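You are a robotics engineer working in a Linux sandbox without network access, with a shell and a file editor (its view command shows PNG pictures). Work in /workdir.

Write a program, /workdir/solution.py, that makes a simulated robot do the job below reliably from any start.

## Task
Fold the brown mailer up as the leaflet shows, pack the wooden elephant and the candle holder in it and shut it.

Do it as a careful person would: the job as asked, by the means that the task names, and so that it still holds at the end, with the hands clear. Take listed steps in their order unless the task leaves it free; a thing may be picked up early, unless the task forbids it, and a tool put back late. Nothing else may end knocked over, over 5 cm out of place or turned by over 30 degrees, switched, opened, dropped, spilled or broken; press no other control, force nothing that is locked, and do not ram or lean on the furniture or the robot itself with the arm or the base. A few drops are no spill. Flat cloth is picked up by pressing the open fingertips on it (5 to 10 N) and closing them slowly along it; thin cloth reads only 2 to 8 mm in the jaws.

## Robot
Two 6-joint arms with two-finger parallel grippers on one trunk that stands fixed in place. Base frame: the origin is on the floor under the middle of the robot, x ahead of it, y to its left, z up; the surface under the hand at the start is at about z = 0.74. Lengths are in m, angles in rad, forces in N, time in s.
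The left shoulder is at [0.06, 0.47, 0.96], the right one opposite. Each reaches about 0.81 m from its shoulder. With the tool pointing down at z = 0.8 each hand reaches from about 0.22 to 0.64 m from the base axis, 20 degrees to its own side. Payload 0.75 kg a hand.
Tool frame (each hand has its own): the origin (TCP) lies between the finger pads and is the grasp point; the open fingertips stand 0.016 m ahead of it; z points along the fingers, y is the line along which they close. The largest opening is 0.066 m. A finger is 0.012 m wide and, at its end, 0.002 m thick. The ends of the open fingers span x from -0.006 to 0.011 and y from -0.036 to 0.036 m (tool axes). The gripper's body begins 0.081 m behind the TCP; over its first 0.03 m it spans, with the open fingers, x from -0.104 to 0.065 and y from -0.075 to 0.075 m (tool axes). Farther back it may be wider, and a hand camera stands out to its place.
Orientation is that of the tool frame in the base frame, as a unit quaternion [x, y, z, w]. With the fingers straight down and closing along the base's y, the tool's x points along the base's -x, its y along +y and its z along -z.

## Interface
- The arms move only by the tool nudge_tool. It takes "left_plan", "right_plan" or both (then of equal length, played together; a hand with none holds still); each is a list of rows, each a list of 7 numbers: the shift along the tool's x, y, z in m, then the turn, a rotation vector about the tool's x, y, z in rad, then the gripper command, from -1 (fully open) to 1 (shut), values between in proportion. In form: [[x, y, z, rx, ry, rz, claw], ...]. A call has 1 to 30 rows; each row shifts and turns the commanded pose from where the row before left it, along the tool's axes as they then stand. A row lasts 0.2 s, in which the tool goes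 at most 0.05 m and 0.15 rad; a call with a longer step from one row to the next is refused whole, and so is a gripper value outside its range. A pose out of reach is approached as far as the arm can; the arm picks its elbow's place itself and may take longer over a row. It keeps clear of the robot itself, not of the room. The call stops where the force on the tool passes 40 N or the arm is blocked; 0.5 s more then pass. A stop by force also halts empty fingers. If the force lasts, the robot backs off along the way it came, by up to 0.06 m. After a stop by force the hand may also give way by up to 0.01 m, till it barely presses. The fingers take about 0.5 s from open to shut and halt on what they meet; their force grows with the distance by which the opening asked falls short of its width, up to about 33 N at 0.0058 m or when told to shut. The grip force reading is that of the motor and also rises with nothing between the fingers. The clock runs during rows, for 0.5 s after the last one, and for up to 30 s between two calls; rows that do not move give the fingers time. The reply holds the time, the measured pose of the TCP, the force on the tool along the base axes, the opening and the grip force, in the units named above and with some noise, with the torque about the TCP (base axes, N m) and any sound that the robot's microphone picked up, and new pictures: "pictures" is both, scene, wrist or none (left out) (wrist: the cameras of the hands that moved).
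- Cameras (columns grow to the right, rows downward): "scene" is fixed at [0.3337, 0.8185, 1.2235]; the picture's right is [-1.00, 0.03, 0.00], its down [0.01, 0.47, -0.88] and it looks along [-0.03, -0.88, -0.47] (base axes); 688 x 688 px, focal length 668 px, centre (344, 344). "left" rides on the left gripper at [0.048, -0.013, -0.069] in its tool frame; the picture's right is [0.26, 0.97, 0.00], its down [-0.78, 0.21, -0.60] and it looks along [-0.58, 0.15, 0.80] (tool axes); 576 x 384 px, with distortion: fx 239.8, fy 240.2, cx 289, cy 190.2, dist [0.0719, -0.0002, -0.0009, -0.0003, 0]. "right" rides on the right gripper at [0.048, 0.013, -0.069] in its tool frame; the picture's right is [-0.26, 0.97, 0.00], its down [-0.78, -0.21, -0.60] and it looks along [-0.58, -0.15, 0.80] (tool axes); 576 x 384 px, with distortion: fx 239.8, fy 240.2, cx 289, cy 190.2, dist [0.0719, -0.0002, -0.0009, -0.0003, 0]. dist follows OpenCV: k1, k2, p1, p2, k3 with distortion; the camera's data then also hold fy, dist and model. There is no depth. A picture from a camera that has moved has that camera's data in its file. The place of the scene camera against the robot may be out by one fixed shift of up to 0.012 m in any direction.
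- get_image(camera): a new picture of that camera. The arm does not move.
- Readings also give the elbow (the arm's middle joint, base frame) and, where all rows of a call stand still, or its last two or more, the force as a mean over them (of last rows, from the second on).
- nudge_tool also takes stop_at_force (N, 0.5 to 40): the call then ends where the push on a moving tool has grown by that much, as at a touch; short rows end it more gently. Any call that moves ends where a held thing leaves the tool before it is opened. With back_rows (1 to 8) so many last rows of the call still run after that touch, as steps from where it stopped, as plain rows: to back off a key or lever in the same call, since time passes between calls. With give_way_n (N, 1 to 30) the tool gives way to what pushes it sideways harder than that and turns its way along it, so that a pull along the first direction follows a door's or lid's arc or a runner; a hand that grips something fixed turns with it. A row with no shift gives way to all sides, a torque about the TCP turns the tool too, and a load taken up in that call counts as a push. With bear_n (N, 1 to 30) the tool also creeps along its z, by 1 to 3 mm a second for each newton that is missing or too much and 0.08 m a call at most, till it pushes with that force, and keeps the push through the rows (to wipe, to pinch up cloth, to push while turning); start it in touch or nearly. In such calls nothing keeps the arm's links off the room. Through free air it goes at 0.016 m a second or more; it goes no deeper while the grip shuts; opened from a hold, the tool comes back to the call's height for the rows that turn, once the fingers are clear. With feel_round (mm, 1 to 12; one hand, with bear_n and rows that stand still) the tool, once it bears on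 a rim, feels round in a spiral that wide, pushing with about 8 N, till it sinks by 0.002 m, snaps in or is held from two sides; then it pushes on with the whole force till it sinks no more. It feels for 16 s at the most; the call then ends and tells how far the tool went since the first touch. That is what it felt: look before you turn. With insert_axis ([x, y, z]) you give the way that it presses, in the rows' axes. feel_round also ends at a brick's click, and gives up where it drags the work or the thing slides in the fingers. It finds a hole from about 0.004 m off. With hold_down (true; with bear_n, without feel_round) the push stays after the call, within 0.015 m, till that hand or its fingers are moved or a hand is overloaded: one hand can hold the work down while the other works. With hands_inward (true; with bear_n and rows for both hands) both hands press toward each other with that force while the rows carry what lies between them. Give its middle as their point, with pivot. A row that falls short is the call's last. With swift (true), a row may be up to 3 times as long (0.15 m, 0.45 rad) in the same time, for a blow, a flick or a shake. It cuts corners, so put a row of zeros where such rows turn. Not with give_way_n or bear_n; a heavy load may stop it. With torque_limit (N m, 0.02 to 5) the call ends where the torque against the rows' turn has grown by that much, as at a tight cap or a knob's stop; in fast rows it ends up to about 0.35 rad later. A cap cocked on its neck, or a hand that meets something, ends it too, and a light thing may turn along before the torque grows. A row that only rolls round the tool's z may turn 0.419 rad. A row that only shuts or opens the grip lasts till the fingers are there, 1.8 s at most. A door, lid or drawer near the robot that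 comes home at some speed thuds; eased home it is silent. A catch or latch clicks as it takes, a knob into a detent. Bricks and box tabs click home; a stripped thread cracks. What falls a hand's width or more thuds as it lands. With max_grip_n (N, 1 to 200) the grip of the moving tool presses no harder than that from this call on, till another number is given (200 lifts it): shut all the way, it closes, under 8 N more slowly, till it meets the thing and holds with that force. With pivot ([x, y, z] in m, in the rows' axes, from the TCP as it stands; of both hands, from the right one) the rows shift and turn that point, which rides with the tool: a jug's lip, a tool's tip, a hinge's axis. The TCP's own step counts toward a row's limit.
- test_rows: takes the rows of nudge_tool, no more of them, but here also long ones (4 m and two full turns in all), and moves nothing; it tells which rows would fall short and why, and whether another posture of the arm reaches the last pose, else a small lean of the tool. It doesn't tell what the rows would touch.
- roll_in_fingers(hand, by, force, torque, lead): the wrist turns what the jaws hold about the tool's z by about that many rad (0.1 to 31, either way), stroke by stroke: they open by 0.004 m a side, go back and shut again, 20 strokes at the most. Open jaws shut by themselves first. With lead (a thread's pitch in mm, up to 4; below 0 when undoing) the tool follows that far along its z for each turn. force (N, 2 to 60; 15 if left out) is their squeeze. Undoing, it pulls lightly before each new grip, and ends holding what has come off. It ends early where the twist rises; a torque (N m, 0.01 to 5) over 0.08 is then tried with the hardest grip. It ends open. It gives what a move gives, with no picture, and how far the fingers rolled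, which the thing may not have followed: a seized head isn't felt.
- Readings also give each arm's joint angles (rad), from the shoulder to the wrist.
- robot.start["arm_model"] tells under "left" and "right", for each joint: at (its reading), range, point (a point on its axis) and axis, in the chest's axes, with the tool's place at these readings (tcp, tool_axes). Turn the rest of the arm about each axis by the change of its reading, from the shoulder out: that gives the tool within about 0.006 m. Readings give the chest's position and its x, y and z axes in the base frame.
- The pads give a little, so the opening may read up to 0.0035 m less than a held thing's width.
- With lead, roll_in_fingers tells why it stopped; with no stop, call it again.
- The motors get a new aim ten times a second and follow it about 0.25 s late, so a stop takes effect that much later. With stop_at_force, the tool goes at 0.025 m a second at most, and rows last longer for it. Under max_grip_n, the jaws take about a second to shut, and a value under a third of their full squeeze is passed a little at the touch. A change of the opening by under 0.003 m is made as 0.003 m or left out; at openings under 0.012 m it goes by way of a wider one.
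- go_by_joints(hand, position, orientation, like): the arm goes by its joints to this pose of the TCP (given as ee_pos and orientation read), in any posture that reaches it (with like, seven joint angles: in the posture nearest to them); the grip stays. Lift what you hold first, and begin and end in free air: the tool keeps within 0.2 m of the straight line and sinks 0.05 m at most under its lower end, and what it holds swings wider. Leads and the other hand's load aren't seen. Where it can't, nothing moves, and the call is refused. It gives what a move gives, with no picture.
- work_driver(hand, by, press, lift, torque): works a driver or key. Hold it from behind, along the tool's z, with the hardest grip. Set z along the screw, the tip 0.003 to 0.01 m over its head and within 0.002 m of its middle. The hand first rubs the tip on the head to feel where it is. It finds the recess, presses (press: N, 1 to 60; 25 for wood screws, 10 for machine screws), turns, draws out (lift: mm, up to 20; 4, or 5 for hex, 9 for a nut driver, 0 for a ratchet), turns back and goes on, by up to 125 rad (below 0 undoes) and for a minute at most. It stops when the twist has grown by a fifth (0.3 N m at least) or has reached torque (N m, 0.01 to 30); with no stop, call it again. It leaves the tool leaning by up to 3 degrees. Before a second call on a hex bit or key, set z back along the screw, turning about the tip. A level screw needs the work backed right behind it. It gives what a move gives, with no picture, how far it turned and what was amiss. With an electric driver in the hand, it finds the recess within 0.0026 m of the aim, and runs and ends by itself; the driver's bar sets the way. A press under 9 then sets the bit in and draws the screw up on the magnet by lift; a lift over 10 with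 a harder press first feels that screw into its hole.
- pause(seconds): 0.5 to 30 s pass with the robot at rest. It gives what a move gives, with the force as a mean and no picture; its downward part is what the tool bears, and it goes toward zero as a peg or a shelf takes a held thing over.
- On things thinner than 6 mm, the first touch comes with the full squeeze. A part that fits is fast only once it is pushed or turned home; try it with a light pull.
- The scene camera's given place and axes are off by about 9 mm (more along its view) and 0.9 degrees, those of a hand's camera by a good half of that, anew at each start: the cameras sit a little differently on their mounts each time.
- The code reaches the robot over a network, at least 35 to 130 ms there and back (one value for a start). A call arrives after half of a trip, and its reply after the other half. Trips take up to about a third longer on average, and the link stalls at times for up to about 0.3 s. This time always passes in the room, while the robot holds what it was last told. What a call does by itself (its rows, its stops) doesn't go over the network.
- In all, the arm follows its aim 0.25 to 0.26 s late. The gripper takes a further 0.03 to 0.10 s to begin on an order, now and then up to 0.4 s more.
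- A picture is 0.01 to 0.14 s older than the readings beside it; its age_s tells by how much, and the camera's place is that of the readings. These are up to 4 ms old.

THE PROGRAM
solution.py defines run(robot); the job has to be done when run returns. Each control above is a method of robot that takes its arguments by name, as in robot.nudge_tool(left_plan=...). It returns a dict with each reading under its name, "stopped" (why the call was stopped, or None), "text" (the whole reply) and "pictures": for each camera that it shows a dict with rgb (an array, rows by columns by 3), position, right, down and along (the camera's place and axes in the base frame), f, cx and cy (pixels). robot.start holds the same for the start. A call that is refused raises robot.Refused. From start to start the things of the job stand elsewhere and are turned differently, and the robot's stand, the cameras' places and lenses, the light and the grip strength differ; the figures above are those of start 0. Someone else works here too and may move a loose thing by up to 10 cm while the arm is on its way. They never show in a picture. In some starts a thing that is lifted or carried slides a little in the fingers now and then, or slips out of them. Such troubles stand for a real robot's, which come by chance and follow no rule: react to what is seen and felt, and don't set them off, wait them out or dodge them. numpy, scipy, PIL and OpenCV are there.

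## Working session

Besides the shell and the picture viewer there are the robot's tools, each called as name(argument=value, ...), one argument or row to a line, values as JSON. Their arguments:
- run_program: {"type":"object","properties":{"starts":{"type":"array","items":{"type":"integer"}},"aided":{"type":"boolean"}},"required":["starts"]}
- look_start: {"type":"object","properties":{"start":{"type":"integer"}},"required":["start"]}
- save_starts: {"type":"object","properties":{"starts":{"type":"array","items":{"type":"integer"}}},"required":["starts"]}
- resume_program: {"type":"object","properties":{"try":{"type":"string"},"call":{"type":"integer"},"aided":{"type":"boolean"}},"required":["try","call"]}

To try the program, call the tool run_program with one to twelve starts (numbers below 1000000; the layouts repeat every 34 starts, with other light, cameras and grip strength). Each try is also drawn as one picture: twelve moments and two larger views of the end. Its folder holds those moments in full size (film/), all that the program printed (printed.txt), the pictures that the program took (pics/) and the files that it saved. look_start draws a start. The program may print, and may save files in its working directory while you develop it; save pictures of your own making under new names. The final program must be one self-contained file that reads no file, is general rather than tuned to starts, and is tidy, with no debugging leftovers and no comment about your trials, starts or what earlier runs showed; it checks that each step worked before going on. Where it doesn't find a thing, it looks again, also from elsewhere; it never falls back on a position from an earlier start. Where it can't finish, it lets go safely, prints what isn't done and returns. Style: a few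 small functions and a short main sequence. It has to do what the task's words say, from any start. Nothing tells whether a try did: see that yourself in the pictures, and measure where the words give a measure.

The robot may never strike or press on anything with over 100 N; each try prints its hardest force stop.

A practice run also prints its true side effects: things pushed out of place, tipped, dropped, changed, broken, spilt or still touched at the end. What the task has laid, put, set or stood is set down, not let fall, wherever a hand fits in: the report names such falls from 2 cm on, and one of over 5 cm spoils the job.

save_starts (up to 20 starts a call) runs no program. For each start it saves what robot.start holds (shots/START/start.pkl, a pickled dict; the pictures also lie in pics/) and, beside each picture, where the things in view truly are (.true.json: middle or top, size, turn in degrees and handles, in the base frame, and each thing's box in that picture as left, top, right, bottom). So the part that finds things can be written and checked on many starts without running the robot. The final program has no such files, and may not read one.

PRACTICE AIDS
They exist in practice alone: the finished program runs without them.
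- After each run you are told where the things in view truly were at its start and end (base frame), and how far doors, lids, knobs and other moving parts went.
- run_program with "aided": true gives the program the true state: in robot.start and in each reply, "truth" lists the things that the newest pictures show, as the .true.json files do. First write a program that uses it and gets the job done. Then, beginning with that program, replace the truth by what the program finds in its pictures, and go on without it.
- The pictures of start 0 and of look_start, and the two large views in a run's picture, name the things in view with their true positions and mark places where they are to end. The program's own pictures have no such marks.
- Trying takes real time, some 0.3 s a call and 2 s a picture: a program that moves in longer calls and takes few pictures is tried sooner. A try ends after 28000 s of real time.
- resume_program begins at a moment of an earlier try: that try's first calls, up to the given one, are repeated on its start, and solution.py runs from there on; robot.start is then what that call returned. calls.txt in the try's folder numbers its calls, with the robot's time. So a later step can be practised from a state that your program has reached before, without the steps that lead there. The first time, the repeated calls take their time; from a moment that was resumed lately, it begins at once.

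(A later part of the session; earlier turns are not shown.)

```bash
cd /workdir; cat src/b_model.py src/c_vision.py
```

```text
# ---------------------------------------------------------------- the mailer's shape

Panel = namedtuple('Panel', 'parent hinge out outline')  # a point of its hinge, and the direction away from that
FRONT, BACK, LID, TUCK = 'front wall', 'back wall', 'lid', 'tuck flap'
FRONT_EAR, BACK_EAR, OUTER, TOP, INNER, WING = 'front ear', 'back ear', 'outer wall', 'wall top', 'inner wall', 'lid wing'


def part(side, kind):
    return f'{NAME[side]} {kind}'


def cut_blank():
    """The panels of the flat blank, each after the one that it hangs on; outlines run clockwise."""
    def whole(half):
        return np.array(half + [(u, -v) for u, v in half[::-1]], float)

    panels = {'floor': Panel(None, None, None, whole([(-59, 93.3), (59, 93.3)])),
              FRONT: Panel('floor', (-59, 0), (-1, 0), whole([(-111, 0), (-113, 7), (-120, 11), (-120, 90), (-59, 90)])),
              BACK: Panel('floor', (59, 0), (1, 0), whole([(59, 90), (120, 90)])),
              LID: Panel(BACK, (120, 0), (1, 0), whole([(120, 82), (234.6, 82)])),
              TUCK: Panel(LID, (234.6, 0), (1, 0), whole([(234.6, 77), (266, 77), (281.5, 72.5), (288, 62), (290, 52)]))}
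    ear = [(62, 90), (62, 144), (101, 144), (116, 120), (118.5, 90)]
    wing = [(122.5, 82), (122.5, 86), (128.5, 100), (141, 114), (156, 126), (170, 133), (210, 133), (228, 82)]
    for side in NAME:
        for kind, parent, outline in (
                (FRONT_EAR, FRONT, [(-u, v) for u, v in ear[::-1]]), (BACK_EAR, BACK, ear), (WING, LID, wing),
                (OUTER, 'floor', [(-60, 93.3), (-60, 154.3), (60, 154.3), (60, 93.3)]),
                (TOP, part(side, OUTER), [(-58, 154.3), (-58, 161.1), (58, 161.1), (58, 154.3)]),
                (INNER, part(side, TOP), [(-57, 161.1), (-53, 220.5), (53, 220.5), (57, 161.1)])):
            outline = np.array(outline[::side], float) * [1, side]
            panels[part(side, kind)] = Panel(parent, (0, outline[0, 1]), (0, side), outline)
    return panels


PANELS = cut_blank()


def folded(fold):
    """For each panel, the turn and shift that take it from the flat blank's middle plane to its place."""
    places = {'floor': (np.eye(3), 1.5 * UP)}
    for name, panel in list(PANELS.items())[1:]:
        R, t = places[panel.parent]
        hinge = np.array([*panel.hinge, 0.])
        Q = turn_by(np.array([panel.out[1], -panel.out[0], 0]) * rad(fold.get(name, 0)))
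        places[name] = R @ Q, t + R @ (hinge - Q @ hinge)
    return places


def on_panel(fold, name, point):
    R, t = folded(fold)[name]
    return R @ point + t


# ---------------------------------------------------------------- pictures

Thing = namedtuple('Thing', 'name width height long berth')  # width in the jaws, and its place (v) in the mailer
THINGS = Thing('candle holder', 52, 20, False, 29), Thing('wooden elephant', 44, 17, True, 35)


class Shot:
    """A picture, with the place and the axes of its camera as well as they are known."""

    def __init__(self, g, side=0):
        self.lens = g.reply['pictures'][NAME.get(side, 'scene')]
        self.rgb, self.side = self.lens['rgb'], side
        self.C = np.array(self.lens['position'])
        self.R = Rotation.from_matrix(np.column_stack([self.lens[k] for k in ('right', 'down', 'along')])).as_matrix()
        if side:
            arm = g.arm[side]
            p, R = arm.read_pose(g.reply)
            self.q, self.eye = arm.read_joints(g.reply), (R.T @ (self.C - p), R.T @ self.R)
            self.C, self.R = self.pose_for(arm.offset, arm.mount)

    def pose_for(self, offset, mount):
        p, R = tool_pose(self.side, self.q + offset)
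        return p + R @ (self.eye[0] + mount[:3]), R @ turn_by(mount[3:]) @ self.eye[1]


def shoot(g, side=0):
    if side:
        g.wait(0.5)
    g.call('get_image', camera=NAME.get(side, 'scene'))
    return Shot(g, side)


def viewpoint(g, side, heading, tilt, u):
    R = lean(heading * side, tilt)
    return Way(np.array([np.clip(g.box[0], 0.26, 0.38) + u / 1000, 0, TABLE + 0.03]) + R @ [0.055, 0, -0.24], R, OPEN, None)


def views(g):
    shots = []
    u = 40 if g.fold[BACK] < 70 else 10
    for side in NAME:
        if side != g.holder:
            g.travel(side, viewpoint(g, side, -95, 20, u), 1)
            shots.append(shoot(g, side))
            g.jump(side, posture(side, viewpoint(g, side, -45, 8, u), 1))
            shots.append(shoot(g, side))
            g.park(side)
    return shots + [shoot(g)]


SURVEY = ((315, 80, 180, 0, -20, 0), (315, 80, 120, -60, -15, 0), (285, 140, 100, -90, 30, 0), (315, 120, 120, -90, 35, 70),
          (365, 100, 120, -90, 30, -70), (385, 80, 150, -120, 0, 0), (315, 20, 100, -60, 10, 0), (330, 110, 230, -95, 20, 0),
          (320, 0, 170, -90, 8, 170))


def survey_shots(g):
    g.park(LEFT, RIGHT)
    shots = [shoot(g)]
    for side in NAME:
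        for x, y, z, heading, tilt, roll in SURVEY:
            way = Way(np.array([x, y * side, z]) / 1000 + TABLE * UP, lean(heading * side, tilt, roll * side), OPEN, None)
            g.jump(side, posture(side, way))
            shots.append(shoot(g, side))
        g.park(side)
    return shots
```

```bash
cd /workdir; cat src/d_steps.py
```

```text
# ---------------------------------------------------------------- holding the mailer

def down(force):
    return 0, 0, -force


@contextmanager
def pinned(g, side, u, v, R, force, gap=0, slant=0):
    """Keep the card pressed to the table with the finger tips, which come in at a slant if need be."""
    def way(w, force=0):
        return g.way(side, (u, v + slant * max(0, w - 8) / 77, 3 + w), R, gap, push=down(force))

    g.travel(side, way(85))
    g.go(side, way(50), way(20), way(8), way(0), way(0, force), way(0, force))
    yield
    g.go(side, way(0), way(8), way(30), way(85))
    g.park(side)


def slide(g, x, u, v, tilt):
    """Drag the blank, under both hands, until it lies square at x before the robot."""
    def ways(w, force=0, pull=0):
        both = {s: g.way(s, (u, v, w), lean(-90, tilt), push=down(force)) for s in NAME}
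        return {s: way._replace(push=way.push + pull) for s, way in both.items()}

    def move(steps):
        g.move({s: [step[s] for step in steps] for s in NAME})

    for side, way in ways(90).items():
        g.travel(side, way)
    move([ways(20), ways(8), ways(3), ways(3, 10), ways(3, 10)])
    start, run, steps = g.box, np.array([x, 0, 0]) - g.box, []
    pull = np.r_[run[:2], 0] * 4 / max(0.02, np.linalg.norm(run[:2]))
    count = int(np.ceil(max(np.linalg.norm(run[:2]) / 0.008, abs(run[2]) / 0.05)))
    for t in np.arange(1, count + 1) / count:
        g.box = start + run * t
        steps.append(ways(3, 10, pull))
    move(steps)
    move([ways(3, 4), ways(3), ways(9), ways(90)])
    g.park(LEFT, RIGHT)


def hold_front(g, side, v=60, w=30, to=None):
    """Take the front wall in one hand, stand it upright and press it on the table; then look where that left it."""
    def way(w, gap=0, u=-59, force=0):
        return g.way(side, (u, v, w), lean(-90, 8, 180), gap, push=down(force))

    if g.holder == side:
        return
    let_go(g)
    upright = g.fold[FRONT] > 80
    gap, u = (26, -59) if upright else (OPEN, -59 - 32 / np.tan(rad(g.fold[FRONT])))
    g.travel(side, way(110, gap, u))
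    g.go(side, way(70, gap, u), way(w, gap, u))
    g.go(side, way(w, 0, -60), step=5, hold=5)
    g.holder, g.fold[FRONT] = side, 90
    if not 1 < g.opening(side) < 8:
        raise Blocked('the front wall is not in the fingers')
    if to is not None:
        g.box = np.array([to, 0, 0])
    g.go(side, way(w), way(w), way(w, force=10), step=10)
    look(g)


def let_go(g):
    side = g.holder
    if side:
        held, latched = g.arm[side].way, g.latched > 0
        gap, back = (23, 0) if latched else (OPEN, -13)
        ways = [((0, 0, 0), 0), ((back / 2, 0, 0), min(gap, 33)), ((back, 0, 0), gap), ((back, 0, 0), gap),
                ((back, 0, 0), gap), ((back, 0, 50), gap), ((-25, 0, 90), gap)]
        g.go(side, *[g.shifted(side, held, by, gap) for by, gap in ways])
        g.park(side)
        g.holder = 0
        look(g, FRONT)


def withdraw(g):
    """Bring both hands out of whatever they are in, the working one first."""
    for side in sorted(NAME, key=lambda s: s == g.holder):
        if np.abs(g.arm[side].q[:3] - PARKED).max() > 0.06:
            way = g.arm[side].way._replace(push=np.zeros(3))
            opened = way._replace(gap=min(OPEN, max(way.gap, g.opening(side)) + 10))
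            clear = opened._replace(p=way.p - 0.08 * way.R[:, 2])
            for ways in ((way, opened, opened, opened), (clear,), (clear._replace(p=clear.p + 0.04 * UP),)):
                with suppress(Blocked):
                    g.go(side, *ways, step=15, max_grip_n=200)
            with suppress(Blocked):
                g.park(side)
    g.holder = 0


# ---------------------------------------------------------------- front and back walls

def prise(g, u, hinge, width, top, force):
    """Lift a flat flap on the left by its edge, with the pad of one finger, till it stays a little raised."""
    def way(r, w, push=(0, 0, 0)):
        return g.way(LEFT, (u, hinge + r, w), lean(-90, 8, -90), OPEN, 1, push)

    def arc(a):
        r = width - np.interp(a, [15, 50], [1, 3])
        along, across = np.array([0, cos(a), sin(a)]), np.array([0, -sin(a), cos(a)])
        return way(r * cos(a), r * sin(a), 1.5 * min(a / 25, 1) * across - force * np.interp(a, [20, 45], [1, 0.7]) * along)

    g.travel(LEFT, way(width + 15, 70))
    g.braced(LEFT, *[way(width + 10, w) for w in (20, 8, 0)], way(width + 6, -1, down(2)), way(width + 2, -1, down(2)),
             *[way(width - 1, -1, (0, -f, -3)) for f in (2, force / 2, force)])
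    g.braced(LEFT, *map(arc, np.r_[np.arange(0, 24, 1.5), np.linspace(25, top, (top - 22) // 3)]))
    g.braced(LEFT, way(width + 12, width * sin(top)), way(width + 15, 80))
    g.park(LEFT)


def prise_wing(g):
    with pinned(g, RIGHT, 185, 50, lean(-90, 35), 15):
        prise(g, 190, 82, 51, 45, 10)


def prise_ear(g):
    with pinned(g, RIGHT, -18, 16, lean(-99, 11, 82), 17, slant=20):
        prise(g, -88, 90, 54, 50, 7)


def under_lid(g, angle, v, tilt, lift=0, gap=OPEN):
    """The left hand astride the lid's edge, one finger behind it, with the back wall at that angle."""
    Q = ry(-rad(angle))
    return g.way(LEFT, [59, 0, 0] + Q @ [121, v, lift], Q @ lean(-90, tilt, -90), gap, 1)


def raise_back(g):
    """Slip a finger under the raised wing and the lid, and swing the back wall up by them."""
    def arc(v, *angles):
        return [under_lid(g, a, v, np.interp(a, [0, 10, 30, 50, 90], [60, 68, 88, 100, 110])) for a in angles]

    with pinned(g, RIGHT, -28, 40, lean(-180, 2), 17):
        g.travel(LEFT, under_lid(g, 0, 160, 60, 80), -1)
        entry = (160, 50), (150, 12), (148, 1), (135, 0), (120, 0), (105, 2)
        g.go(LEFT, *[under_lid(g, 0, v, 60, w) for v, w in entry], under_lid(g, 1, 92, 60, 1))
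        g.go(LEFT, *arc(92, 3, 6, 10, 15, 20, 30, 40, 48, 35, 20, 12), *arc(70, 12, *range(20, 91, 10), 97))
        g.wait(5)
        g.go(LEFT, *arc(70, 85, 70, 55, 45), under_lid(g, 45, 210, 95))
        g.park(LEFT)


def crease_back(g):
    """Bend the back wall far over, so that it springs back to upright."""
    def way(a, v=66, off=4):
        r, heading, tilt, roll = (np.interp(a, [45, 90, 150], x) for x in
                                  ((115, 95, 58), (-105, -128, -130), (80, 80, 45), (-22, 0, -35)))
        return g.way(LEFT, on_panel({BACK: a}, BACK, (59 + r, v, -off)), lean(heading, tilt, roll))

    start = g.fold[BACK]
    with pinned(g, RIGHT, -10, 155, lean(-90, 42), 18, OPEN):
        g.travel(LEFT, way(start, 190, 20), -1)
        g.go(LEFT, way(start, 66, 20), *map(way, np.arange(170, start, -10)[::-1]))
        g.wait(6)
        g.go(LEFT, *map(way, range(150, 74, -15)), way(75, 190))
        g.park(LEFT)


def raise_front(g):
    """Lift the front wall a little by its raised ear, then get a finger under it and swing it up."""
    def by_ear(a, v, w, gap=44):
        Q = ry(rad(a))
        return g.way(LEFT, [-59, 0, 1.5] + Q @ [-38, v, w], Q @ lean(-90, 47, -90) @ ry(rad(-0.3 * a)), gap, 1)

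    def under(a, v=78, lift=0):
        R = lean(*(np.interp(a, [10, 60], x) for x in ((-90, -63), (57, 60), (-90, -71))))
        return g.way(LEFT, (-59 - 46 * cos(a) - 6 * sin(a), v, 1 + 46 * sin(a) + lift), R, OPEN, 1)

    with pinned(g, RIGHT, -18, 16, lean(-99, 11, 82), 17, slant=20):
        g.travel(LEFT, by_ear(0, 170, 70), -1)
        if g.fold[FRONT] < 12:
            g.go(LEFT, by_ear(0, 165, 12), by_ear(0, 155, 1), by_ear(0, 125, 1), by_ear(0, 110, 5))
            g.go(LEFT, *[by_ear(0, 101, 9, gap) for gap in (44, 36, 28, 20, 12, 4, 0)], hold=3)
            g.go(LEFT, *[by_ear(a, 101, 9, 0) for a in range(4, 41, 4)])
            g.wait(2)
            g.go(LEFT, *[by_ear(a, 101, 9, 0) for a in (35, 28, 22)], by_ear(20, 103, 6, 20), by_ear(20, 150, 35, 30))
        g.go(LEFT, under(0, 165, 20), *[under(0, v, 2) for v in (150, 105, 90, 78)])
        g.go(LEFT, *map(under, (10, 18, *range(25, 106, 10))))
        g.wait(4)
        g.go(LEFT, *map(under, (90, 70, 55, 45)), under(45, 170, 30))
        g.park(LEFT)


# ---------------------------------------------------------------- ears and side walls

def fold_ear(g, side, wall):
    """Bend an ear far in with the shut fingers, so that it springs back to square."""
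    hold_front(g, -side)
    if wall == BACK:
        kind, u, bend, top, sweep, give = BACK_EAR, 87, -1, 165, (-45, 158), 15
        stance = (-112, -60), (45, 55), (150, 91)
    else:
        kind, u, bend, top, sweep, give = FRONT_EAR, -81, 1, 145, (-18, 158), 0
        stance = (-68, -103), (50, 51), (-27, -119)
    ear = part(LEFT, kind)

    def way(a, r=38):
        fold = {wall: g.fold[wall] - np.interp(a, [95, 150], [0, give]), ear: a}
        return g.way(side, on_panel(fold, ear, (u, 90 + r, -4)), lean(*(np.interp(a, sweep, x) for x in stance)))

    start = min(0, g.fold[part(side, kind)]) - 19
    g.travel(side, g.shifted(side, way(start, 80), (0, 0, 60)), bend)
    g.go(side, way(start, 50), way(start), *map(way, np.r_[0:101:10, np.linspace(110, top, 5)]))
    g.wait(5)
    g.go(side, *map(way, (140, 120, 100, 85, 70)), g.shifted(side, way(70), (0, 70, 60)))
    g.park(side)


def square_back(g):
    """Push the back wall upright again, and pinch the raised wing flat."""
    def way(a, v=72, lift=0, gap=OPEN):
        return under_lid(g, a, v, np.interp(a, [50, 90], [90, 112]), lift, gap)

    hold_front(g, RIGHT)
    start = g.fold[BACK]
    g.travel(LEFT, way(start, 190, -10), -1)
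    g.go(LEFT, way(start, 72, -10), *map(way, np.linspace(start + 5, 96, 3)))
    g.go(LEFT, *[way(96, 86, -2, gap) for gap in (66, 50, 35, 20, 8, 0)], hold=8)
    g.go(LEFT, way(92, 86, -2, 20), way(88, 86, -2, 50), way(84, 86, -6), way(84, 210, -30))
    g.park(LEFT)


def beside(g, side, v, w, tilt, gap=OPEN, swing=0, u=-10, push=(0, 0, 0)):
    """The outer finger's tip at (v, w), the jaws across the side wall and swung aside from the lid."""
    return g.way(side, (u, v, w), lean(-90, tilt, -90) @ ry(-rad(swing)), gap, 1, push)


def raise_side(g, side):
    """Lift the mailer to get a finger under the side strip, swing that up, and crease it at the wall's top."""
    def up(a):
        return beside(g, side, 93.3 + 102 * cos(a) + 2 * sin(a), 1 + 102 * sin(a), np.interp(a, [0, 50], [57, 70]))

    def over(a):
        return beside(g, side, 94 - 38 * sin(a), 66 + 38 * cos(a), np.interp(a, [0, 115], [70, 40]),
                      swing=np.interp(a, [40, 110], [0, 20]))

    hold_front(g, -side)
    held = g.arm[-side].way
    g.travel(side, beside(g, side, 250, 60, 57))
    g.go(-side, g.shifted(-side, held, (0, 0, 22)))
    g.go(side, *[beside(g, side, v, w, 57) for v, w in ((245, 14), (235, 5), (215, 4), (195, 4))])
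    g.go(-side, g.shifted(-side, held, (0, 0, 0)), held, step=8)
    g.go(side, *map(up, (4, 8, 12, 20, 30, 45, 60, 70, 80, 90)))
    g.go(side, *map(over, (30, 50, 70, 85, 100)), step=8)
    g.wait(4)
    g.go(side, *[beside(g, side, *at) for at in ((70, 100, 60), (120, 110, 65), (185, 80, 70), (215, 90, 70))])
    g.park(side)


def roll_side(g, side):
    """Roll the inner wall over the ears between both fingers, pinch it home and draw its tabs into their slots."""
    def jaws(outer, inner, u=7, swing=28, push=(0, 0, 0)):
        dv, dw = np.subtract(inner, outer)
        return beside(g, side, *outer, np.degrees(np.arctan2(dw, -dv)), min(OPEN, np.hypot(dv, dw)), swing, u, push)

    def on_ridge(w, force=0):
        return g.way(side, (0, 90, w), lean(-90, 68, -90), push=down(force), tip=(2, 9.5, -3))

    roll = (((97, 40), (75, 96)), ((97, 40), (60, 90)), ((97, 38), (50, 72)), ((97, 30), (43, 52)),
            ((96, 18), (44, 32)), ((96, 11), (52, 18)), ((96, 8), (60, 10)))
    hold_front(g, -side)
    clicks = g.clicks
    g.travel(side, beside(g, side, 215, 90, 70))
    g.go(side, jaws((185, 40), (163, 96), -10, 0), jaws((160, 40), (138, 96), -10, 0))
    g.go(side, *[jaws(*tips, np.interp(i, [3, 6], [-10, 7]), np.interp(i, [1.4, 4.2], [0, 28]))
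                 for i, tips in enumerate(roll)], step=10, turn=0.06)
    g.go(side, *[jaws((96, 10), (v, 10), push=(0, (v - 60) * 0.3, 0)) for v in (68, 74, 80)], step=5)
    pinch = jaws((95, 10), (84, 10))._replace(gap=0)
    g.go(side, pinch, hold=5)
    g.go(side, pinch, hold=5, max_grip_n=7)
    g.go(side, *[g.shifted(side, pinch, (0, 0, -d), push=down(2 * d)) for d in (1, 2, 3, 4)], hold=3)
    g.go(side, pinch._replace(gap=23), hold=3, max_grip_n=200)
    g.go(side, g.shifted(side, pinch, (-35, 0, 72), 23), on_ridge(95), on_ridge(72))
    g.go(side, on_ridge(65, 5), on_ridge(65, 10), on_ridge(65, 15), hold=2)
    g.go(side, on_ridge(65), on_ridge(110))
    g.park(side)
    g.latched += g.clicks > clicks


# ---------------------------------------------------------------- the things to pack

def over_spot(spot, w, heading, gap):
    """The finger tips w over a place on the table, the jaws across the heading."""
    R = lean(heading, -10)
    return Way(np.r_[spot, TABLE + w / 1000] - R @ [0.002, 0, 0.016], R, gap, np.zeros(3))


def pick(g, thing):
    """Look at the thing from just above until it lies as last seen, and grip it; gives the hand, place and heading."""
    spot, axis = search(g, thing)
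    side, heading = (LEFT if spot[1] > 0 else RIGHT), None
    for _ in range(5):
        aim = -40 * side if heading is None else heading
        heading = aim + ((axis - aim + 90) % 180 - 90 if thing.long else 0)
        hover = over_spot(spot, 90, heading, OPEN)
        g.travel(side, hover) if aim == -40 * side and g.arm[side].way.p[2] > 0.9 else g.go(side, hover, hold=2)
        seen = spot_thing(g, thing, side)
        if seen is None:
            raise Blocked(f'the {thing.name} is gone')
        moved, (spot, axis) = np.linalg.norm(seen[0] - spot), seen
        if moved < 0.004 and (not thing.long or abs(sin(axis - heading)) < 0.12):
            break
    g.go(side, over_spot(spot, 20, heading, OPEN), over_spot(spot, 4, heading, OPEN))
    g.grip(side, 0, hold=5, max_grip_n=15)
    if abs(g.opening(side) - thing.width) > 9:
        raise Blocked(f'the {thing.name} is not in the fingers')
    return side, spot, heading


def set_aside(g, thing):
    """Carry the thing, just off the table, out of the way of the folding."""
    side, spot, heading = pick(g, thing)
    aside = np.array([0.31, 0.45 * side])
    g.go(side, over_spot(spot, 12, heading, 0), over_spot(aside, 12, heading, 0), over_spot(aside, 4, heading, 0), step=15)
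    g.grip(side, OPEN, max_grip_n=200)
    g.go(side, over_spot(aside, 90, heading, OPEN))
    g.park(side)


def pack(g, thing):
    def way(u, w, gap=0, v=thing.berth):
        return g.way(side, (u, v, w), lean(-180, -10), gap)

    let_go(g)
    side, spot, heading = pick(g, thing)
    loose = g.opening(side) + 8
    g.go(side, over_spot(spot, 25, heading, 0))
    near = g.way(side, (-25, 200, 0), np.eye(3)).p[:2]
    turn = np.linspace(heading, np.degrees(g.box[2]) - 180 * side, 5)
    g.go(side, *[over_spot(spot + (near - spot) * t, w, a, 0)
                 for t, w, a in zip((0.3, 0.6, 0.85, 1), (25, 25, 50, 85), turn[1:])])
    if g.opening(side) < 20:
        raise Blocked(f'the {thing.name} has slipped out')
    g.go(side, way(-10, 85), way(-5, 70), way(0, 20), way(0, 7))
    g.grip(side, loose, max_grip_n=200)
    g.go(side, way(-8, 60, loose), way(-25, 120, loose))
    g.park(side)


# ---------------------------------------------------------------- the lid

def fold_wing(g, side):
    """Push a wing in, low down where the lid does not give, and nip it against the lid."""
    def jaws(u, v, gap, push=(0, 0, 0)):
        return g.way(side, (u, v, 95), lean(-90, 78), gap, -1, push)

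    def arc(a):
        u, force = 59 - 28 * sin(a) + 2.5 * cos(a), np.interp(a, [0, 20, 80, 110], [0, 4, 3, 0])
        return jaws(u, 82 + 28 * cos(a) + 2.5 * sin(a), np.interp(a, [30, 70], [0, 1]) * max(0, 72 - u),
                    (-force * cos(a), -force * sin(a), 0))

    hold_front(g, -side, 28, 20, 0.375)
    g.travel(side, jaws(78, 180, 0), -1)
    g.go(side, arc(-35), arc(0))
    g.braced(side, *map(arc, (10, 20, *range(30, 121, 15))), jaws(34, 54, 38), step=6)
    g.go(side, jaws(47, 54, 14), step=3, hold=3)
    g.wait(5)
    g.go(side, jaws(34, 56, 36), jaws(32, 90, 38), jaws(32, 160, 38))
    g.park(side)


def fold_tuck(g):
    """Pinch the tuck flap and bend it. It is left short of square, so that it will press on the front wall."""
    def way(a, gap=0, back=0):
        Q, t = folded({BACK: 90, LID: g.fold[LID], TUCK: a})[TUCK]
        along = -np.array([cos(55), sin(55), 0])
        R = np.column_stack([np.cross(-UP, along), -UP, along])
        return g.way(LEFT, Q @ ([248.6, 45, 0] - along * back) + t, Q @ R, gap)

    hold_front(g, RIGHT, 28, 20, 0.375)
    start = g.fold[TUCK]
    g.travel(LEFT, way(start, 43, 70), -1)
    g.go(LEFT, way(start, 43, 20), way(start, 43))
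    g.grip(LEFT, 0)
    g.go(LEFT, *map(way, np.linspace(start, 115, 10)[1:]))
    g.wait(2)
    g.go(LEFT, way(105), way(90), way(70), way(66, 26), way(66, 26), way(66, 26, 70))
    g.park(LEFT)


def shut(g):
    """Bring the lid down with one finger while the other holds the tuck flap in, then press it home."""
    def on_lid(lid, back, tilt, gap, force=0, shift=(0, 0, 0)):
        at = on_panel({BACK: 90, LID: lid}, LID, (234.6 - back, 15, -1.5)) + shift
        return g.way(LEFT, at, ry(-rad(tilt)) @ lean(-90, 30), gap, 1, down(force), (8.5, 0, 16))

    def astride(lid, tuck, back, ahead, force=5, spare=0, off=0):
        fold = {BACK: 90, LID: lid, TUCK: tuck}
        span = on_panel(fold, LID, (234.6 - back, 0, -1.5)) - on_panel(fold, TUCK, (234.6 + ahead, 0, -1.5))
        tilt, gap = np.degrees(np.arctan2(span[2], span[0])), np.linalg.norm(span)
        shift = span / gap * spare / 2 - ry(-rad(tilt)) @ lean(-90, 30)[:, 2] * off
        return on_lid(lid, back, tilt, min(OPEN, gap + spare), force, shift)

    let_go(g)
    start = g.fold[LID]
    path = [(15, 103, 32, 42), (30, 115, 42, 40), (45, 126, 44, 37), (55, 128, 44, 35, 4), (64, 127, 44, 35, 3)]
    first = (start, 90, np.interp(start, [0, 30], [24, 42]), 42)
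    g.travel(LEFT, astride(*first, 0, 16, 65), 1)
    g.go(LEFT, astride(*first, 0, 16, 40), astride(*first, 3, 16), astride(*first, 3))
    g.go(LEFT, *[astride(*at) for at in path if at[0] > min(start, 50)], step=8)
    g.go(LEFT, on_lid(67, 44, 25, 58, 4), on_lid(70, 44, 15, OPEN, 4), step=8)
    g.go(LEFT, on_lid(80, 44, 12, OPEN, 8), on_lid(90, 44, 10, OPEN, 10), step=8)
    g.wait(6)
    g.go(LEFT, on_lid(90, 44, 10, OPEN), on_lid(90, 44, 10, OPEN, shift=70 * UP))
    g.park(LEFT)
    g.wait(3)


# ---------------------------------------------------------------- the job

def ensure(g, what, done, action, *watched):
    """Do the action, and look at the hinges that it moves, until it has worked."""
    for _ in range(4):
        if done():
            return
        try:
            action()
        except Blocked as trouble:
            print(f'{what}: {trouble}')
            withdraw(g)
        look(g, *watched)
    if not done():
        raise Unfinished(what)


def ensure_fold(g, what, hinge, least, action, *watched):
    ensure(g, what, lambda: g.fold[hinge] >= least, action, hinge, *watched)


def ensure_place(g, x, spot):
    ensure(g, 'slide the blank into place', lambda: np.all(np.abs(g.box - [x, 0, 0]) < [0.009, 0.015, 0.06]),
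           lambda: slide(g, x, *spot()))


def clear_table(g):
    for thing in THINGS:
        ensure(g, f'set the {thing.name} aside', lambda: abs(search(g, thing)[0][1]) > 0.4, lambda: set_aside(g, thing))


def raise_front_and_back(g):
    def clear_of_platform():
        x, _, yaw = g.box
        return np.clip((1000 * (0.28 - x) + 110 * abs(np.sin(yaw))) / np.cos(yaw), 45, 100), 118, 14

    wing, ear = part(LEFT, WING), part(LEFT, FRONT_EAR)
    ensure_place(g, 0.255, clear_of_platform)
    ensure_fold(g, 'lift a wing', wing, 12, lambda: prise_wing(g))
    ensure_fold(g, 'raise the back wall', BACK, 35, lambda: raise_back(g), wing)
    ensure_place(g, 0.315, lambda: (35, 120, 14))
    ensure_fold(g, 'crease the back wall', BACK, 80, lambda: crease_back(g), part(LEFT, BACK_EAR), part(RIGHT, BACK_EAR))
    ensure_place(g, 0.38, lambda: (-5, 190, 35))
    ensure_fold(g, 'lift an ear', ear, 12, lambda: prise_ear(g))
    ensure_fold(g, 'raise the front wall', FRONT, 42, lambda: raise_front(g), ear)


def fold_ears(g):
    for side in RIGHT, LEFT:
        for wall, kind in (BACK, BACK_EAR), (FRONT, FRONT_EAR):
            ear = part(side, kind)
            ensure_fold(g, f'fold the {ear} in', ear, 80, lambda: fold_ear(g, side, wall), BACK)
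    ensure_fold(g, 'stand the back wall upright', BACK, 84, lambda: square_back(g), part(LEFT, WING))


def fold_sides(g):
    for count, side in enumerate((LEFT, RIGHT), 1):
        outer, top, inner = (part(side, kind) for kind in (OUTER, TOP, INNER))
        ensure_fold(g, f'raise the {outer}', outer, 35, lambda: raise_side(g, side), top)
        ensure(g, f'latch the {inner}', lambda: g.latched >= count, lambda: roll_side(g, side), outer, top, inner)


def pack_things(g):
    for thing in THINGS:
        ensure(g, f'pack the {thing.name}', lambda: is_packed(g, thing), lambda: pack(g, thing))


def close_lid(g):
    ensure_fold(g, 'fold the right wing', part(RIGHT, WING), 82, lambda: fold_wing(g, RIGHT))
    ensure_fold(g, 'fold the tuck flap', TUCK, 50, lambda: fold_tuck(g), LID)
    ensure_fold(g, 'fold the left wing', part(LEFT, WING), 82, lambda: fold_wing(g, LEFT))
    ensure_fold(g, 'shut the lid', LID, 84, lambda: shut(g), TUCK)


def run(robot):
    g = Rig(robot)
    try:
        for stage in survey, clear_table, raise_front_and_back, fold_ears, fold_sides, pack_things, close_lid:
            stage(g)
        print('The mailer is folded, packed and shut.')
    except (Unfinished, Blocked) as trouble:
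        withdraw(g)
        print(f'Not done: {trouble}, and all that follows it.')
```

```bash
cd /workdir; for f in hook.py truthlook.py mk.sh dry2.py o.sh last.sh extra.txt e4.py crop.py mont.py; do echo "#### $f"; cat dev/$f; done; ls runs | tail -3; ls runs/$(ls runs | tail -1)
```

```text
#### hook.py

# ======== dev hooks
import pickle,sys,time,base64
np.set_printoptions(precision=4,suppress=True,linewidth=200)
OUT=open('out.txt','w');ALL=open('all.txt','w');LOG=[];DATA=[];T0=time.time()
def say(*a): print(*a,file=OUT,flush=True);print(*a,file=ALL,flush=True)
_print=print
def print(*a): say('>>',*a);_print(*a)
SHORT={'front wall':'F','back wall':'B','left front ear':'lfe','right front ear':'rfe','left back ear':'lbe','right back ear':'rbe','left outer wall':'lo','left wall top':'lt','left inner wall':'li','right outer wall':'ro','right wall top':'rt','right inner wall':'ri','lid':'lid','left lid wing':'lw','right lid wing':'rw','tuck flap':'tk'}
CENTRE={'front wall':(-89.5,0),'back wall':(89.6,0),'lid':(177.4,0),'tuck flap':(261.8,0)}
for s_ in NAME:
    for k_,(u_,v_) in {'outer wall':(0,123.9),'wall top':(0,157.8),'inner wall':(0,191.1),'back ear':(88.3,116),'front ear':(-88.4,116),'lid wing':(178.4,104.4)}.items(): CENTRE[part(s_,k_)]=(u_,v_*s_)
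def truth(r): return {t['name'].replace('brown mailer ',''):t for t in r.get('truth',[])}
def true_box(T,fold):
    A=[(0,0,0)] if 'brown mailer' in T else [];B=[T['brown mailer']['centre']] if A else []
    for k,c in CENTRE.items():
        ch=[k]
        while PANELS[ch[-1]].parent!='floor': ch.append(PANELS[ch[-1]].parent)
        if all(x in T for x in ch): A.append(on_panel(fold,k,(*c,0))/1000);B.append(T[k]['centre'])
    if len(A)<3: return np.array([*T['brown mailer']['centre'][:2],rad(T['brown mailer']['yaw']+90)])
    A=np.array(A)[:,:2]@[1,1j];B=np.array(B)[:,:2]@[1,1j];a=np.angle(((B-B.mean())*np.conj(A-A.mean())).sum());t=B.mean()-A.mean()*np.exp(1j*a);return np.array([t.real,t.imag,a])
def mine(g,p):
    x,y,a=g.warp;q=rz(a)[:2,:2]@(np.array(p[:2])-[.33,0])+[.33+x,y];return np.r_[q,p[2]+a] if len(p)>2 else q
_call=Rig.call
def call(g,tool,**kw):
    g.n=getattr(g,'n',0)+1
    f=sys._getframe(1)
    while f.f_code.co_filename!=call.__code__.co_filename or f.f_code.co_name in('play','move','go','braced','jump','park','travel','grip','wait','shoot','<lambda>'): f=f.f_back
    tag=f'{f.f_code.co_name}:{f.f_lineno}'
    try: why=_call(g,tool,**kw)
    except g.robot.Refused as e: _print(f'#{g.n} {tag} refused',str(e)[:100],file=ALL);raise
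    r=g.reply;o=f'#{g.n} {tag}';big=0
    if tool=='get_image':
        g.seen=getattr(g,'seen',{});g.seen.update(truth(r))
    else:
        for s,a in g.arm.items():
            if a.name+'_plan' in kw:
                e=(tool_pose(s,a.read_joints(r)+a.offset)[0]-a.way.p)*1000;big=max(big,abs(e).max()*(len(kw[a.name+'_plan'])<30))
                o+=f" |{a.name[0]} e{e.round().astype(int)} F{np.round(r[a.name+'_wrist_force']).astype(int)} w{g.opening(s):.0f}"
        x=[l[:100] for l in r['text'].split('\n') if not l.startswith(('time','left_','right_','chest','left joints','right joints','stop'))]
        T=truth(r);now={SHORT[k]:round(T[k]['now']) for k in SHORT if k in T};old=getattr(g,'told',{});ch={k:v for k,v in now.items() if abs(v-old.get(k,0))>2};g.told=dict(old,**ch)
        o+=' '+why[:110]+' '.join(x)+' || '+' '.join(f'{k}={v}' for k,v in ch.items())
        say(o) if why or x or big>12 else _print(o,file=ALL,flush=True)
    LOG.append(dict(n=g.n,tag=tag,time=r.get('time'),reply={k:v for k,v in r.items() if k not in('pictures','text')}))
    return why
Rig.call=call
def keep(g,what):
    if LOG: LOG[-1]['state']=pickle.dumps({k:({s:a.__dict__ for s,a in v.items()} if k=='arm' else v) for k,v in g.__dict__.items() if k not in('robot','reply')})
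def packshot(s):
    d={k:v for k,v in s.__dict__.items() if k in('C','R','q','eye','side')};d['lens']={k:v for k,v in s.lens.items() if k!='rgb'};d['sum']=int(s.rgb[::16,::16].sum());return d
def foldline(f,old={}): return ' '.join(f'{SHORT[k]}={v:.0f}' for k,v in f.items() if abs(v-old.get(k,0))>2)
_run=run
def run(robot):
    try:
        if STATE:
            g=Rig(robot);d=pickle.loads(base64.b64decode(STATE))
            for s,a in d.pop('arm').items(): g.arm[s].__dict__.update(a)
            g.__dict__.update(d);main(g)
        else: _run(robot)
    except Exception as e:
        import traceback; say(repr(e),[f.name+':'+str(f.lineno) for f in traceback.extract_tb(e.__traceback__)])
    say('real time %.0f'%(time.time()-T0),'sim',[r['time'] for r in LOG if r['time']][-1:]);pickle.dump(LOG,open('log.pkl','wb'));pickle.dump(DATA,open('data.pkl','wb'))
#### truthlook.py
HALF=np.array([(-120,11),(-120,90),(-118.5,92),(-116,120),(-101,144),(-62,144),(-60,146),(-60,154.3),(-57,161),(-53,220.5),(53,220.5),(57,161),(60,154.3),(60,146),(62,144),(101,144),(116,120),(118.5,92),(122.5,86),(128.5,100),(141,114),(156,126),(170,133),(210,133),(228,82),(234.6,82),(236,77),(266,77),(281.5,72.5),(288,62),(290,52),(290,0)])/1000
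def samples(half=HALF,gap=0.005):
    P=[];N=[]
    for s in(1,-1):
        h=half*[1,s]
        for i,(a,b) in enumerate(zip(h[:-1],h[1:])):
            L=np.linalg.norm(b-a)
            if L<0.012: continue
            d=(b-a)/L
            for t in np.arange(0.003,L-0.002,gap): P.append(a+d*t);N.append(np.array([-d[1],d[0]])*s)
    return np.c_[P,np.zeros(len(P))],np.c_[N,np.zeros(len(P))]
def project(cam,C,Rc,X):
    x=(X-C)@Rc; z=np.maximum(x[:,2],1e-3); a,b=x[:,0]/z,x[:,1]/z
    if 'dist' in cam:
        k1,k2,p1,p2,k3=cam['dist']; r=np.minimum(a*a+b*b,9); g=1+k1*r+k2*r*r+k3*r**3
        a,b=a*g+2*p1*a*b+p2*(r+2*a*a),b*g+p1*(r+2*b*b)+2*p2*a*b
    return np.c_[cam['cx']-.5+cam['f']*a,cam['cy']-.5+cam.get('fy',cam['f'])*b]
def fit_flat(cam,box,C0,R0,wide=1.):
    rgb=cam['rgb'].astype('f'); L=np.log(rgb[...,2]+rgb[...,1]*.3+10); dark=cv2.morphologyEx((rgb.max(2)<0.42*np.percentile(rgb.max(2),70)).astype('u1'),cv2.MORPH_OPEN,np.ones((7,7)))
    bad=cv2.dilate(dark,np.ones((9,9)))
    P,N=samples(); P=P@rz(box[2]).T+[box[0],box[1],0.743]; N=N@rz(box[2]).T
    P[:,2]-=0.003*(((C0-P)*N).sum(1)>0)
    pose=lambda x:(C0+x[:3],turn_by(x[3:])@R0)
    G=cv2.GaussianBlur(L,(0,0),3);gx=cv2.Sobel(G,-1,1,0)/8*(1-bad);gy=cv2.Sobel(G,-1,0,1)/8*(1-bad)
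    def score(x):
        C,R=pose(x);a=project(cam,C,R,P);n=project(cam,C,R,P+N*.001)-a;n/=np.linalg.norm(n,axis=1)[:,None]+1e-9
        v=map_coordinates(gx,a.T[::-1],order=0)*n[:,0]+map_coordinates(gy,a.T[::-1],order=0)*n[:,1];return np.clip(v,-.03,.03).sum()
    rng=np.random.default_rng(0);x=np.zeros(6);best=score(x)
    for sc in[1]*int(1200*wide)+[.4]*400+[.15]*200:
        y=x*(sc<1)+rng.normal(size=6)*sc*wide*np.array([.005,.005,.005,.035,.035,.025]);v=score(y)
        if v>best:x,best=y,v
    for W,sig in((10,1.5),(6,1.2),(4,1),(3,.8),(2.5,.8)):
        G=cv2.GaussianBlur(L,(0,0),sig)
        C,R=pose(x);a=project(cam,C,R,P);t=project(cam,C,R,P+np.cross(UP,N)*.001)-a;n=np.c_[t[:,1],-t[:,0]];n/=np.linalg.norm(n,axis=1)[:,None]+1e-9
        n*=np.sign(((project(cam,C,R,P+N*.001)-a)*n).sum(1))[:,None]
        ts=np.arange(-W-1,W+1.01,.25);S=a[:,None]+ts[None,:,None]*n[:,None];co=[S[...,1],S[...,0]]
        v=map_coordinates(G,co,order=1,mode='nearest');d=v[:,8:]-v[:,:-8];k=d.argmax(1)
        ok=(map_coordinates(bad,co,order=0,cval=1).max(1)==0)&(d.max(1)>.06)&(k>0)&(k<d.shape[1]-1)&(((P-C)@R)[:,2]>.03)
        e=a+ts[k+4][:,None]*n
        f=lambda x:np.r_[((project(cam,*pose(x),P[ok])-e[ok])*n[ok]).sum(1),x[:3]/.03,x[3:]/.2]
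        r=least_squares(f,x,loss='cauchy',f_scale=max(.4,W/6),x_scale=[.001]*3+[.005]*3);x=r.x
    cov=np.linalg.inv(r.jac.T@r.jac+np.eye(6))+np.diag([.0006]*3+[.002]*3)**2
    return pose(x),ok.sum(),np.median(np.abs(r.fun[:-6])),np.linalg.cholesky(np.linalg.inv(cov)).T

def survey(g):
    T=truth(g.reply);g.box=true_box(T,g.fold);box0=g.box.copy();g.seen={};shots=survey_shots(g);V=[]
    T=dict(g.seen);DATA.append(dict(kind='survey',shots=[packshot(s) for s in shots],T=T,n=g.n))
    for s in shots[1:]:
        P,n,med,W=fit_flat(s.lens,g.box,s.C,s.R)
        if n>60 and med<.5: V.append((s,P,W))
    def f(x):
        o=[]
        for s,(C,R),W in V:
            k=3+12*(s.side<0); Cm,Rm=s.pose_for(x[k:k+6],x[k+6:k+12]); Q=rz(x[2]-box0[2])
            o.append(W@np.r_[Cm-Q@(C-[box0[0],box0[1],0])-[x[0],x[1],0],turn_of(Rm@(Q@R).T)])
        return np.r_[np.ravel(o),(x[:3]-box0)/[.03,.03,.1],x[3:]/np.tile([.025,.015,.015,.04,.04,.04,.004,.004,.004,.007,.007,.007],2)]
    r=least_squares(f,np.r_[box0,np.zeros(24)],loss='soft_l1',f_scale=2); x=r.x; g.box=x[:3].copy()
    for i,s in enumerate(NAME):
        a=g.arm[s];a.offset=x[3+12*i:9+12*i];a.mount=x[9+12*i:15+12*i];a.q=a.q+a.offset;a.way=Way(*tool_pose(s,a.q),a.gap,np.zeros(3))
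    g.warp=np.r_[0,0,x[2]-box0[2]];g.warp[:2]=x[:2]-mine(g,box0)[:2];DATA[-1].update(warp=g.warp,x=x)
    say('cal',len(V),np.sqrt((r.fun[:-27].reshape(-1,6)**2).mean(1)).round(1),box0,g.warp,*[np.degrees(g.arm[s].offset).round(1) for s in NAME]);keep(g,'cal')
def look(g,*watched):
    g.seen={};shots=views(g);T=dict(g.seen);old=dict(g.fold);box=g.box
    g.fold.update({k:T[k]['now'] for k in g.fold if k in T});g.box=mine(g,true_box(T,g.fold))
    DATA.append(dict(kind='look',shots=[packshot(s) for s in shots],T=T,n=g.n,watched=watched,prior=(box,old),post=(g.box,dict(g.fold)),holder=g.holder,latched=g.latched))
    say(f'#{g.n} look',(g.box*[1000,1000,57.3]).round(1),'tilt %d'%T['brown mailer']['tilt'] if T.get('brown mailer',{}).get('tilt') else '',foldline(g.fold,old),*['?'+SHORT[k] for k in watched if k not in T]);keep(g,'look')
def thing_truth(g,thing,shots):
    t=g.seen[thing.name];DATA.append(dict(kind='thing',name=thing.name,shots=[packshot(s) for s in shots],T=dict(g.seen),n=g.n));return mine(g,t['centre'][:2]),t['yaw']+np.degrees(g.warp[2])
def search(g,thing):
    r=thing_truth(g,thing,[shoot(g)]);keep(g,'');return r
def spot_thing(g,thing,side): return thing_truth(g,thing,[shoot(g,side)])
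def is_packed(g,thing):
    p=search(g,thing)[0];say('  ',thing.name,((p-g.box[:2])*1000).round());return np.all(np.abs(p-g.box[:2])<[.045,.07])
#### mk.sh
#!/bin/bash
# mk.sh [run call] : builds solution.py with dev hooks (dev/extra.py names the extra hook files); with run/call resumes dev/e4.py main
cd /workdir; cat src/a_rig.py src/b_model.py src/c_vision.py src/d_steps.py dev/hook.py $(cat dev/extra.txt) > solution.py
if [ -n "$1" ]; then python - >> solution.py <<P
import pickle,glob,base64
L=pickle.load(open(glob.glob('runs/$1*/log.pkl')[0],'rb'));print('STATE=%r'%base64.b64encode([r for r in L if r['n']==$2][-1]['state']).decode())
P
cat dev/e4.py >> solution.py; else echo STATE=None >> solution.py; fi
#### dry2.py
# kinematic dry run over layouts: reach, joint limits, platform, hands
import sys,os,pickle,json,glob,numpy as np
from scipy.spatial import cKDTree
os.chdir('/workdir');exec(''.join(open(f'src/{f}.py').read() for f in('a_rig','b_model','c_vision','d_steps')))
_c=open('dev/check.py').read();fk=lambda h,q,full=False:chain(h,q);SIDE={1:1,-1:-1};unit=lambda v:v/np.linalg.norm(v);exec(_c[:_c.index('def paneldist')])
class Fake:
    Refused=KeyboardInterrupt
    def __init__(s,n): s.start=pickle.load(open(f'shots/{n}/start.pkl','rb'))
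def call(g,tool,**kw):
    g.n+=1;r=dict(stopped=None,text='',pictures={})
    for s,a in g.arm.items():
        p,R=tool_pose(s,a.q);r.update({a.name+'_ee_pos':p,a.name+'_orientation':Rotation.from_matrix(R).as_quat(),a.name+'_joint angles':np.insert(a.q,2,0),a.name+'_grip_width':max(a.gap,g.held)/1000})
    g.reply=r;return ''
Rig.call=call
worst={}
def check(g,s,q,gap,other):
    f=sys._getframe(1);names=[]
    while f: names.append((f.f_code.co_name,f.f_lineno));f=f.f_back
    tag=[n for n in names if n[0] not in('aims','move','go','braced','jump','park','travel','grip','<lambda>')][0]
    W=handpts(s,q,1-gap/33)
    def note(k,d,lim):
        if d<lim and d<worst.get((tag,NAME[s][0]+k),(99,))[0]: worst[tag,NAME[s][0]+k]=(round(d),g.layout)
    note('.limit',np.degrees(min((q-JOINT_RANGE[:,0]).min(),(JOINT_RANGE[:,1]-q).min())),7);note('.elbow',np.degrees(q[2]-ELBOW_BEND),20)
    for k,P in W.items(): note('.'+k+'/plat',np.hypot(np.maximum(P[:,0]-175,0),np.maximum(P[:,2]-830,0)).min(),12)
    if other is not None: note('.hands',cKDTree(np.vstack(list(W.values()))).query(np.vstack(list(handpts(-s,other.q,1-other.gap/33).values())),distance_upper_bound=30)[0].min(),20)
_aims=Arm.aims;_jump=Rig.jump
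def aims(a,way,count):
    r=_aims(a,way,count);check(G,a.side,a.q,way.gap,G.arm[-a.side] if FULL else None);return r
def jump(g,s,q,splits=3):
    q0=g.arm[s].q;_jump(g,s,q)
    for t in(.5,.75,1): check(g,s,q0+(q-q0)*t,g.arm[s].gap,g.arm[-s] if FULL else None)
Arm.aims=aims;Rig.jump=jump;shoot=lambda g,side=0:None
def look(g,*w): views(g)
def ensure(g,what,done,action,*w):
    g.held=46 if 'aside' in what or 'pack' in what else 2
    try: action()
    except Blocked as e:
        import traceback;print('layout',g.layout,what,e,[f'{f.name}:{f.lineno}' for f in traceback.extract_tb(e.__traceback__)][1:4]);g.park(1,-1)
    if 'aside' in what: g.things[what[8:-6]]=(np.array([.31,.45*np.sign(g.things[what[8:-6]][0][1])]),g.things[what[8:-6]][1])
    if 'latch' in what: g.latched+=1
    if w: g.fold[w[0]]={'raise the back wall':47,'raise the front wall':53,'fold the tuck flap':62}.get(what,20 if 'lift' in what else 50 if 'raise' in what else 88)
    g.held=0;look(g)
    if not FULL and 'slide' in what: raise StopIteration
search=lambda g,t:g.things[t.name];spot_thing=lambda g,t,s:g.things[t.name]
for n in map(int,sys.argv[2:]):
    FULL=sys.argv[1]=='full';T={t['name']:t for f in glob.glob(f'shots/{n}/pics/*.true.json') for t in json.load(open(f))['things']}
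    G=g=Rig(Fake(n));g.n=0;g.layout=n;g.held=0;m=T['brown mailer'];g.box=np.array([*m['centre'][:2],rad(m['yaw']+90)]);g.things={t.name:(np.array(T[t.name]['centre'][:2]),T[t.name]['yaw']) for t in THINGS}
    try:
        if FULL: survey_shots(g)
        else: g.park(1,-1)
        for st in clear_table,raise_front_and_back,fold_ears,fold_sides,pack_things,close_lid: st(g)
        print('calls',g.n)
    except StopIteration: pass
for k,v in worst.items(): print(*k[0],k[1],v)
#### o.sh
#!/bin/bash
cd /workdir; cat $(dev/last.sh)/out.txt | sed 's/ ?[a-zA-Z,]*$//; s/ tilt 0//'
#### last.sh
ls -d /workdir/runs/* | tail -1
#### extra.txt
dev/truthlook.py
#### e4.py
BT=-1;VR=0;VB=1
def main(g):
    locate(g); shut(g)
#### crop.py
import sys,cv2,numpy as np
# crop.py x0 y0 size cols scale files
x,y,n,c=map(int,sys.argv[1:5]);k=float(sys.argv[5]);L=[]
for f in sys.argv[6:]:
    im=cv2.resize(cv2.imread(f)[y:y+n,x:x+n],None,fx=k,fy=k,interpolation=cv2.INTER_CUBIC);cv2.putText(im,f.split('/')[-1][:-4],(3,14),0,.5,(0,0,255));L.append(im)
while len(L)%c:L.append(L[0]*0)
cv2.imwrite('/workdir/pics/a.png',np.vstack([np.hstack(L[i:i+c]) for i in range(0,len(L),c)]))
#### mont.py
import sys,cv2,numpy as np,glob
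# usage: mont.py out cols width files...
out,cols,w=sys.argv[1],int(sys.argv[2]),int(sys.argv[3]);ims=[]
for f in sys.argv[4:]:
    a=cv2.imread(f);a=cv2.resize(a,(w,int(a.shape[0]*w/a.shape[1])),interpolation=cv2.INTER_AREA if w<a.shape[1] else cv2.INTER_CUBIC)
    cv2.putText(a,'/'.join(f.split('/')[-3::2])[:-4],(4,14),0,0.45,(0,0,255),1);ims.append(a)
rows=[]
for i in range(0,len(ims),cols):
    r=ims[i:i+cols];h=max(a.shape[0] for a in r)
    r=[np.pad(a,((0,h-a.shape[0]),(0,0),(0,0))) for a in r]+[np.zeros((h,w,3),np.uint8)]*(cols-len(r));rows.append(np.hstack(r))
cv2.imwrite(out,np.vstack(rows))
064_start5
065_start5
066_start5
calls.txt
film
film.png
log.pkl
out.txt
pics
printed.txt
solution.py
```

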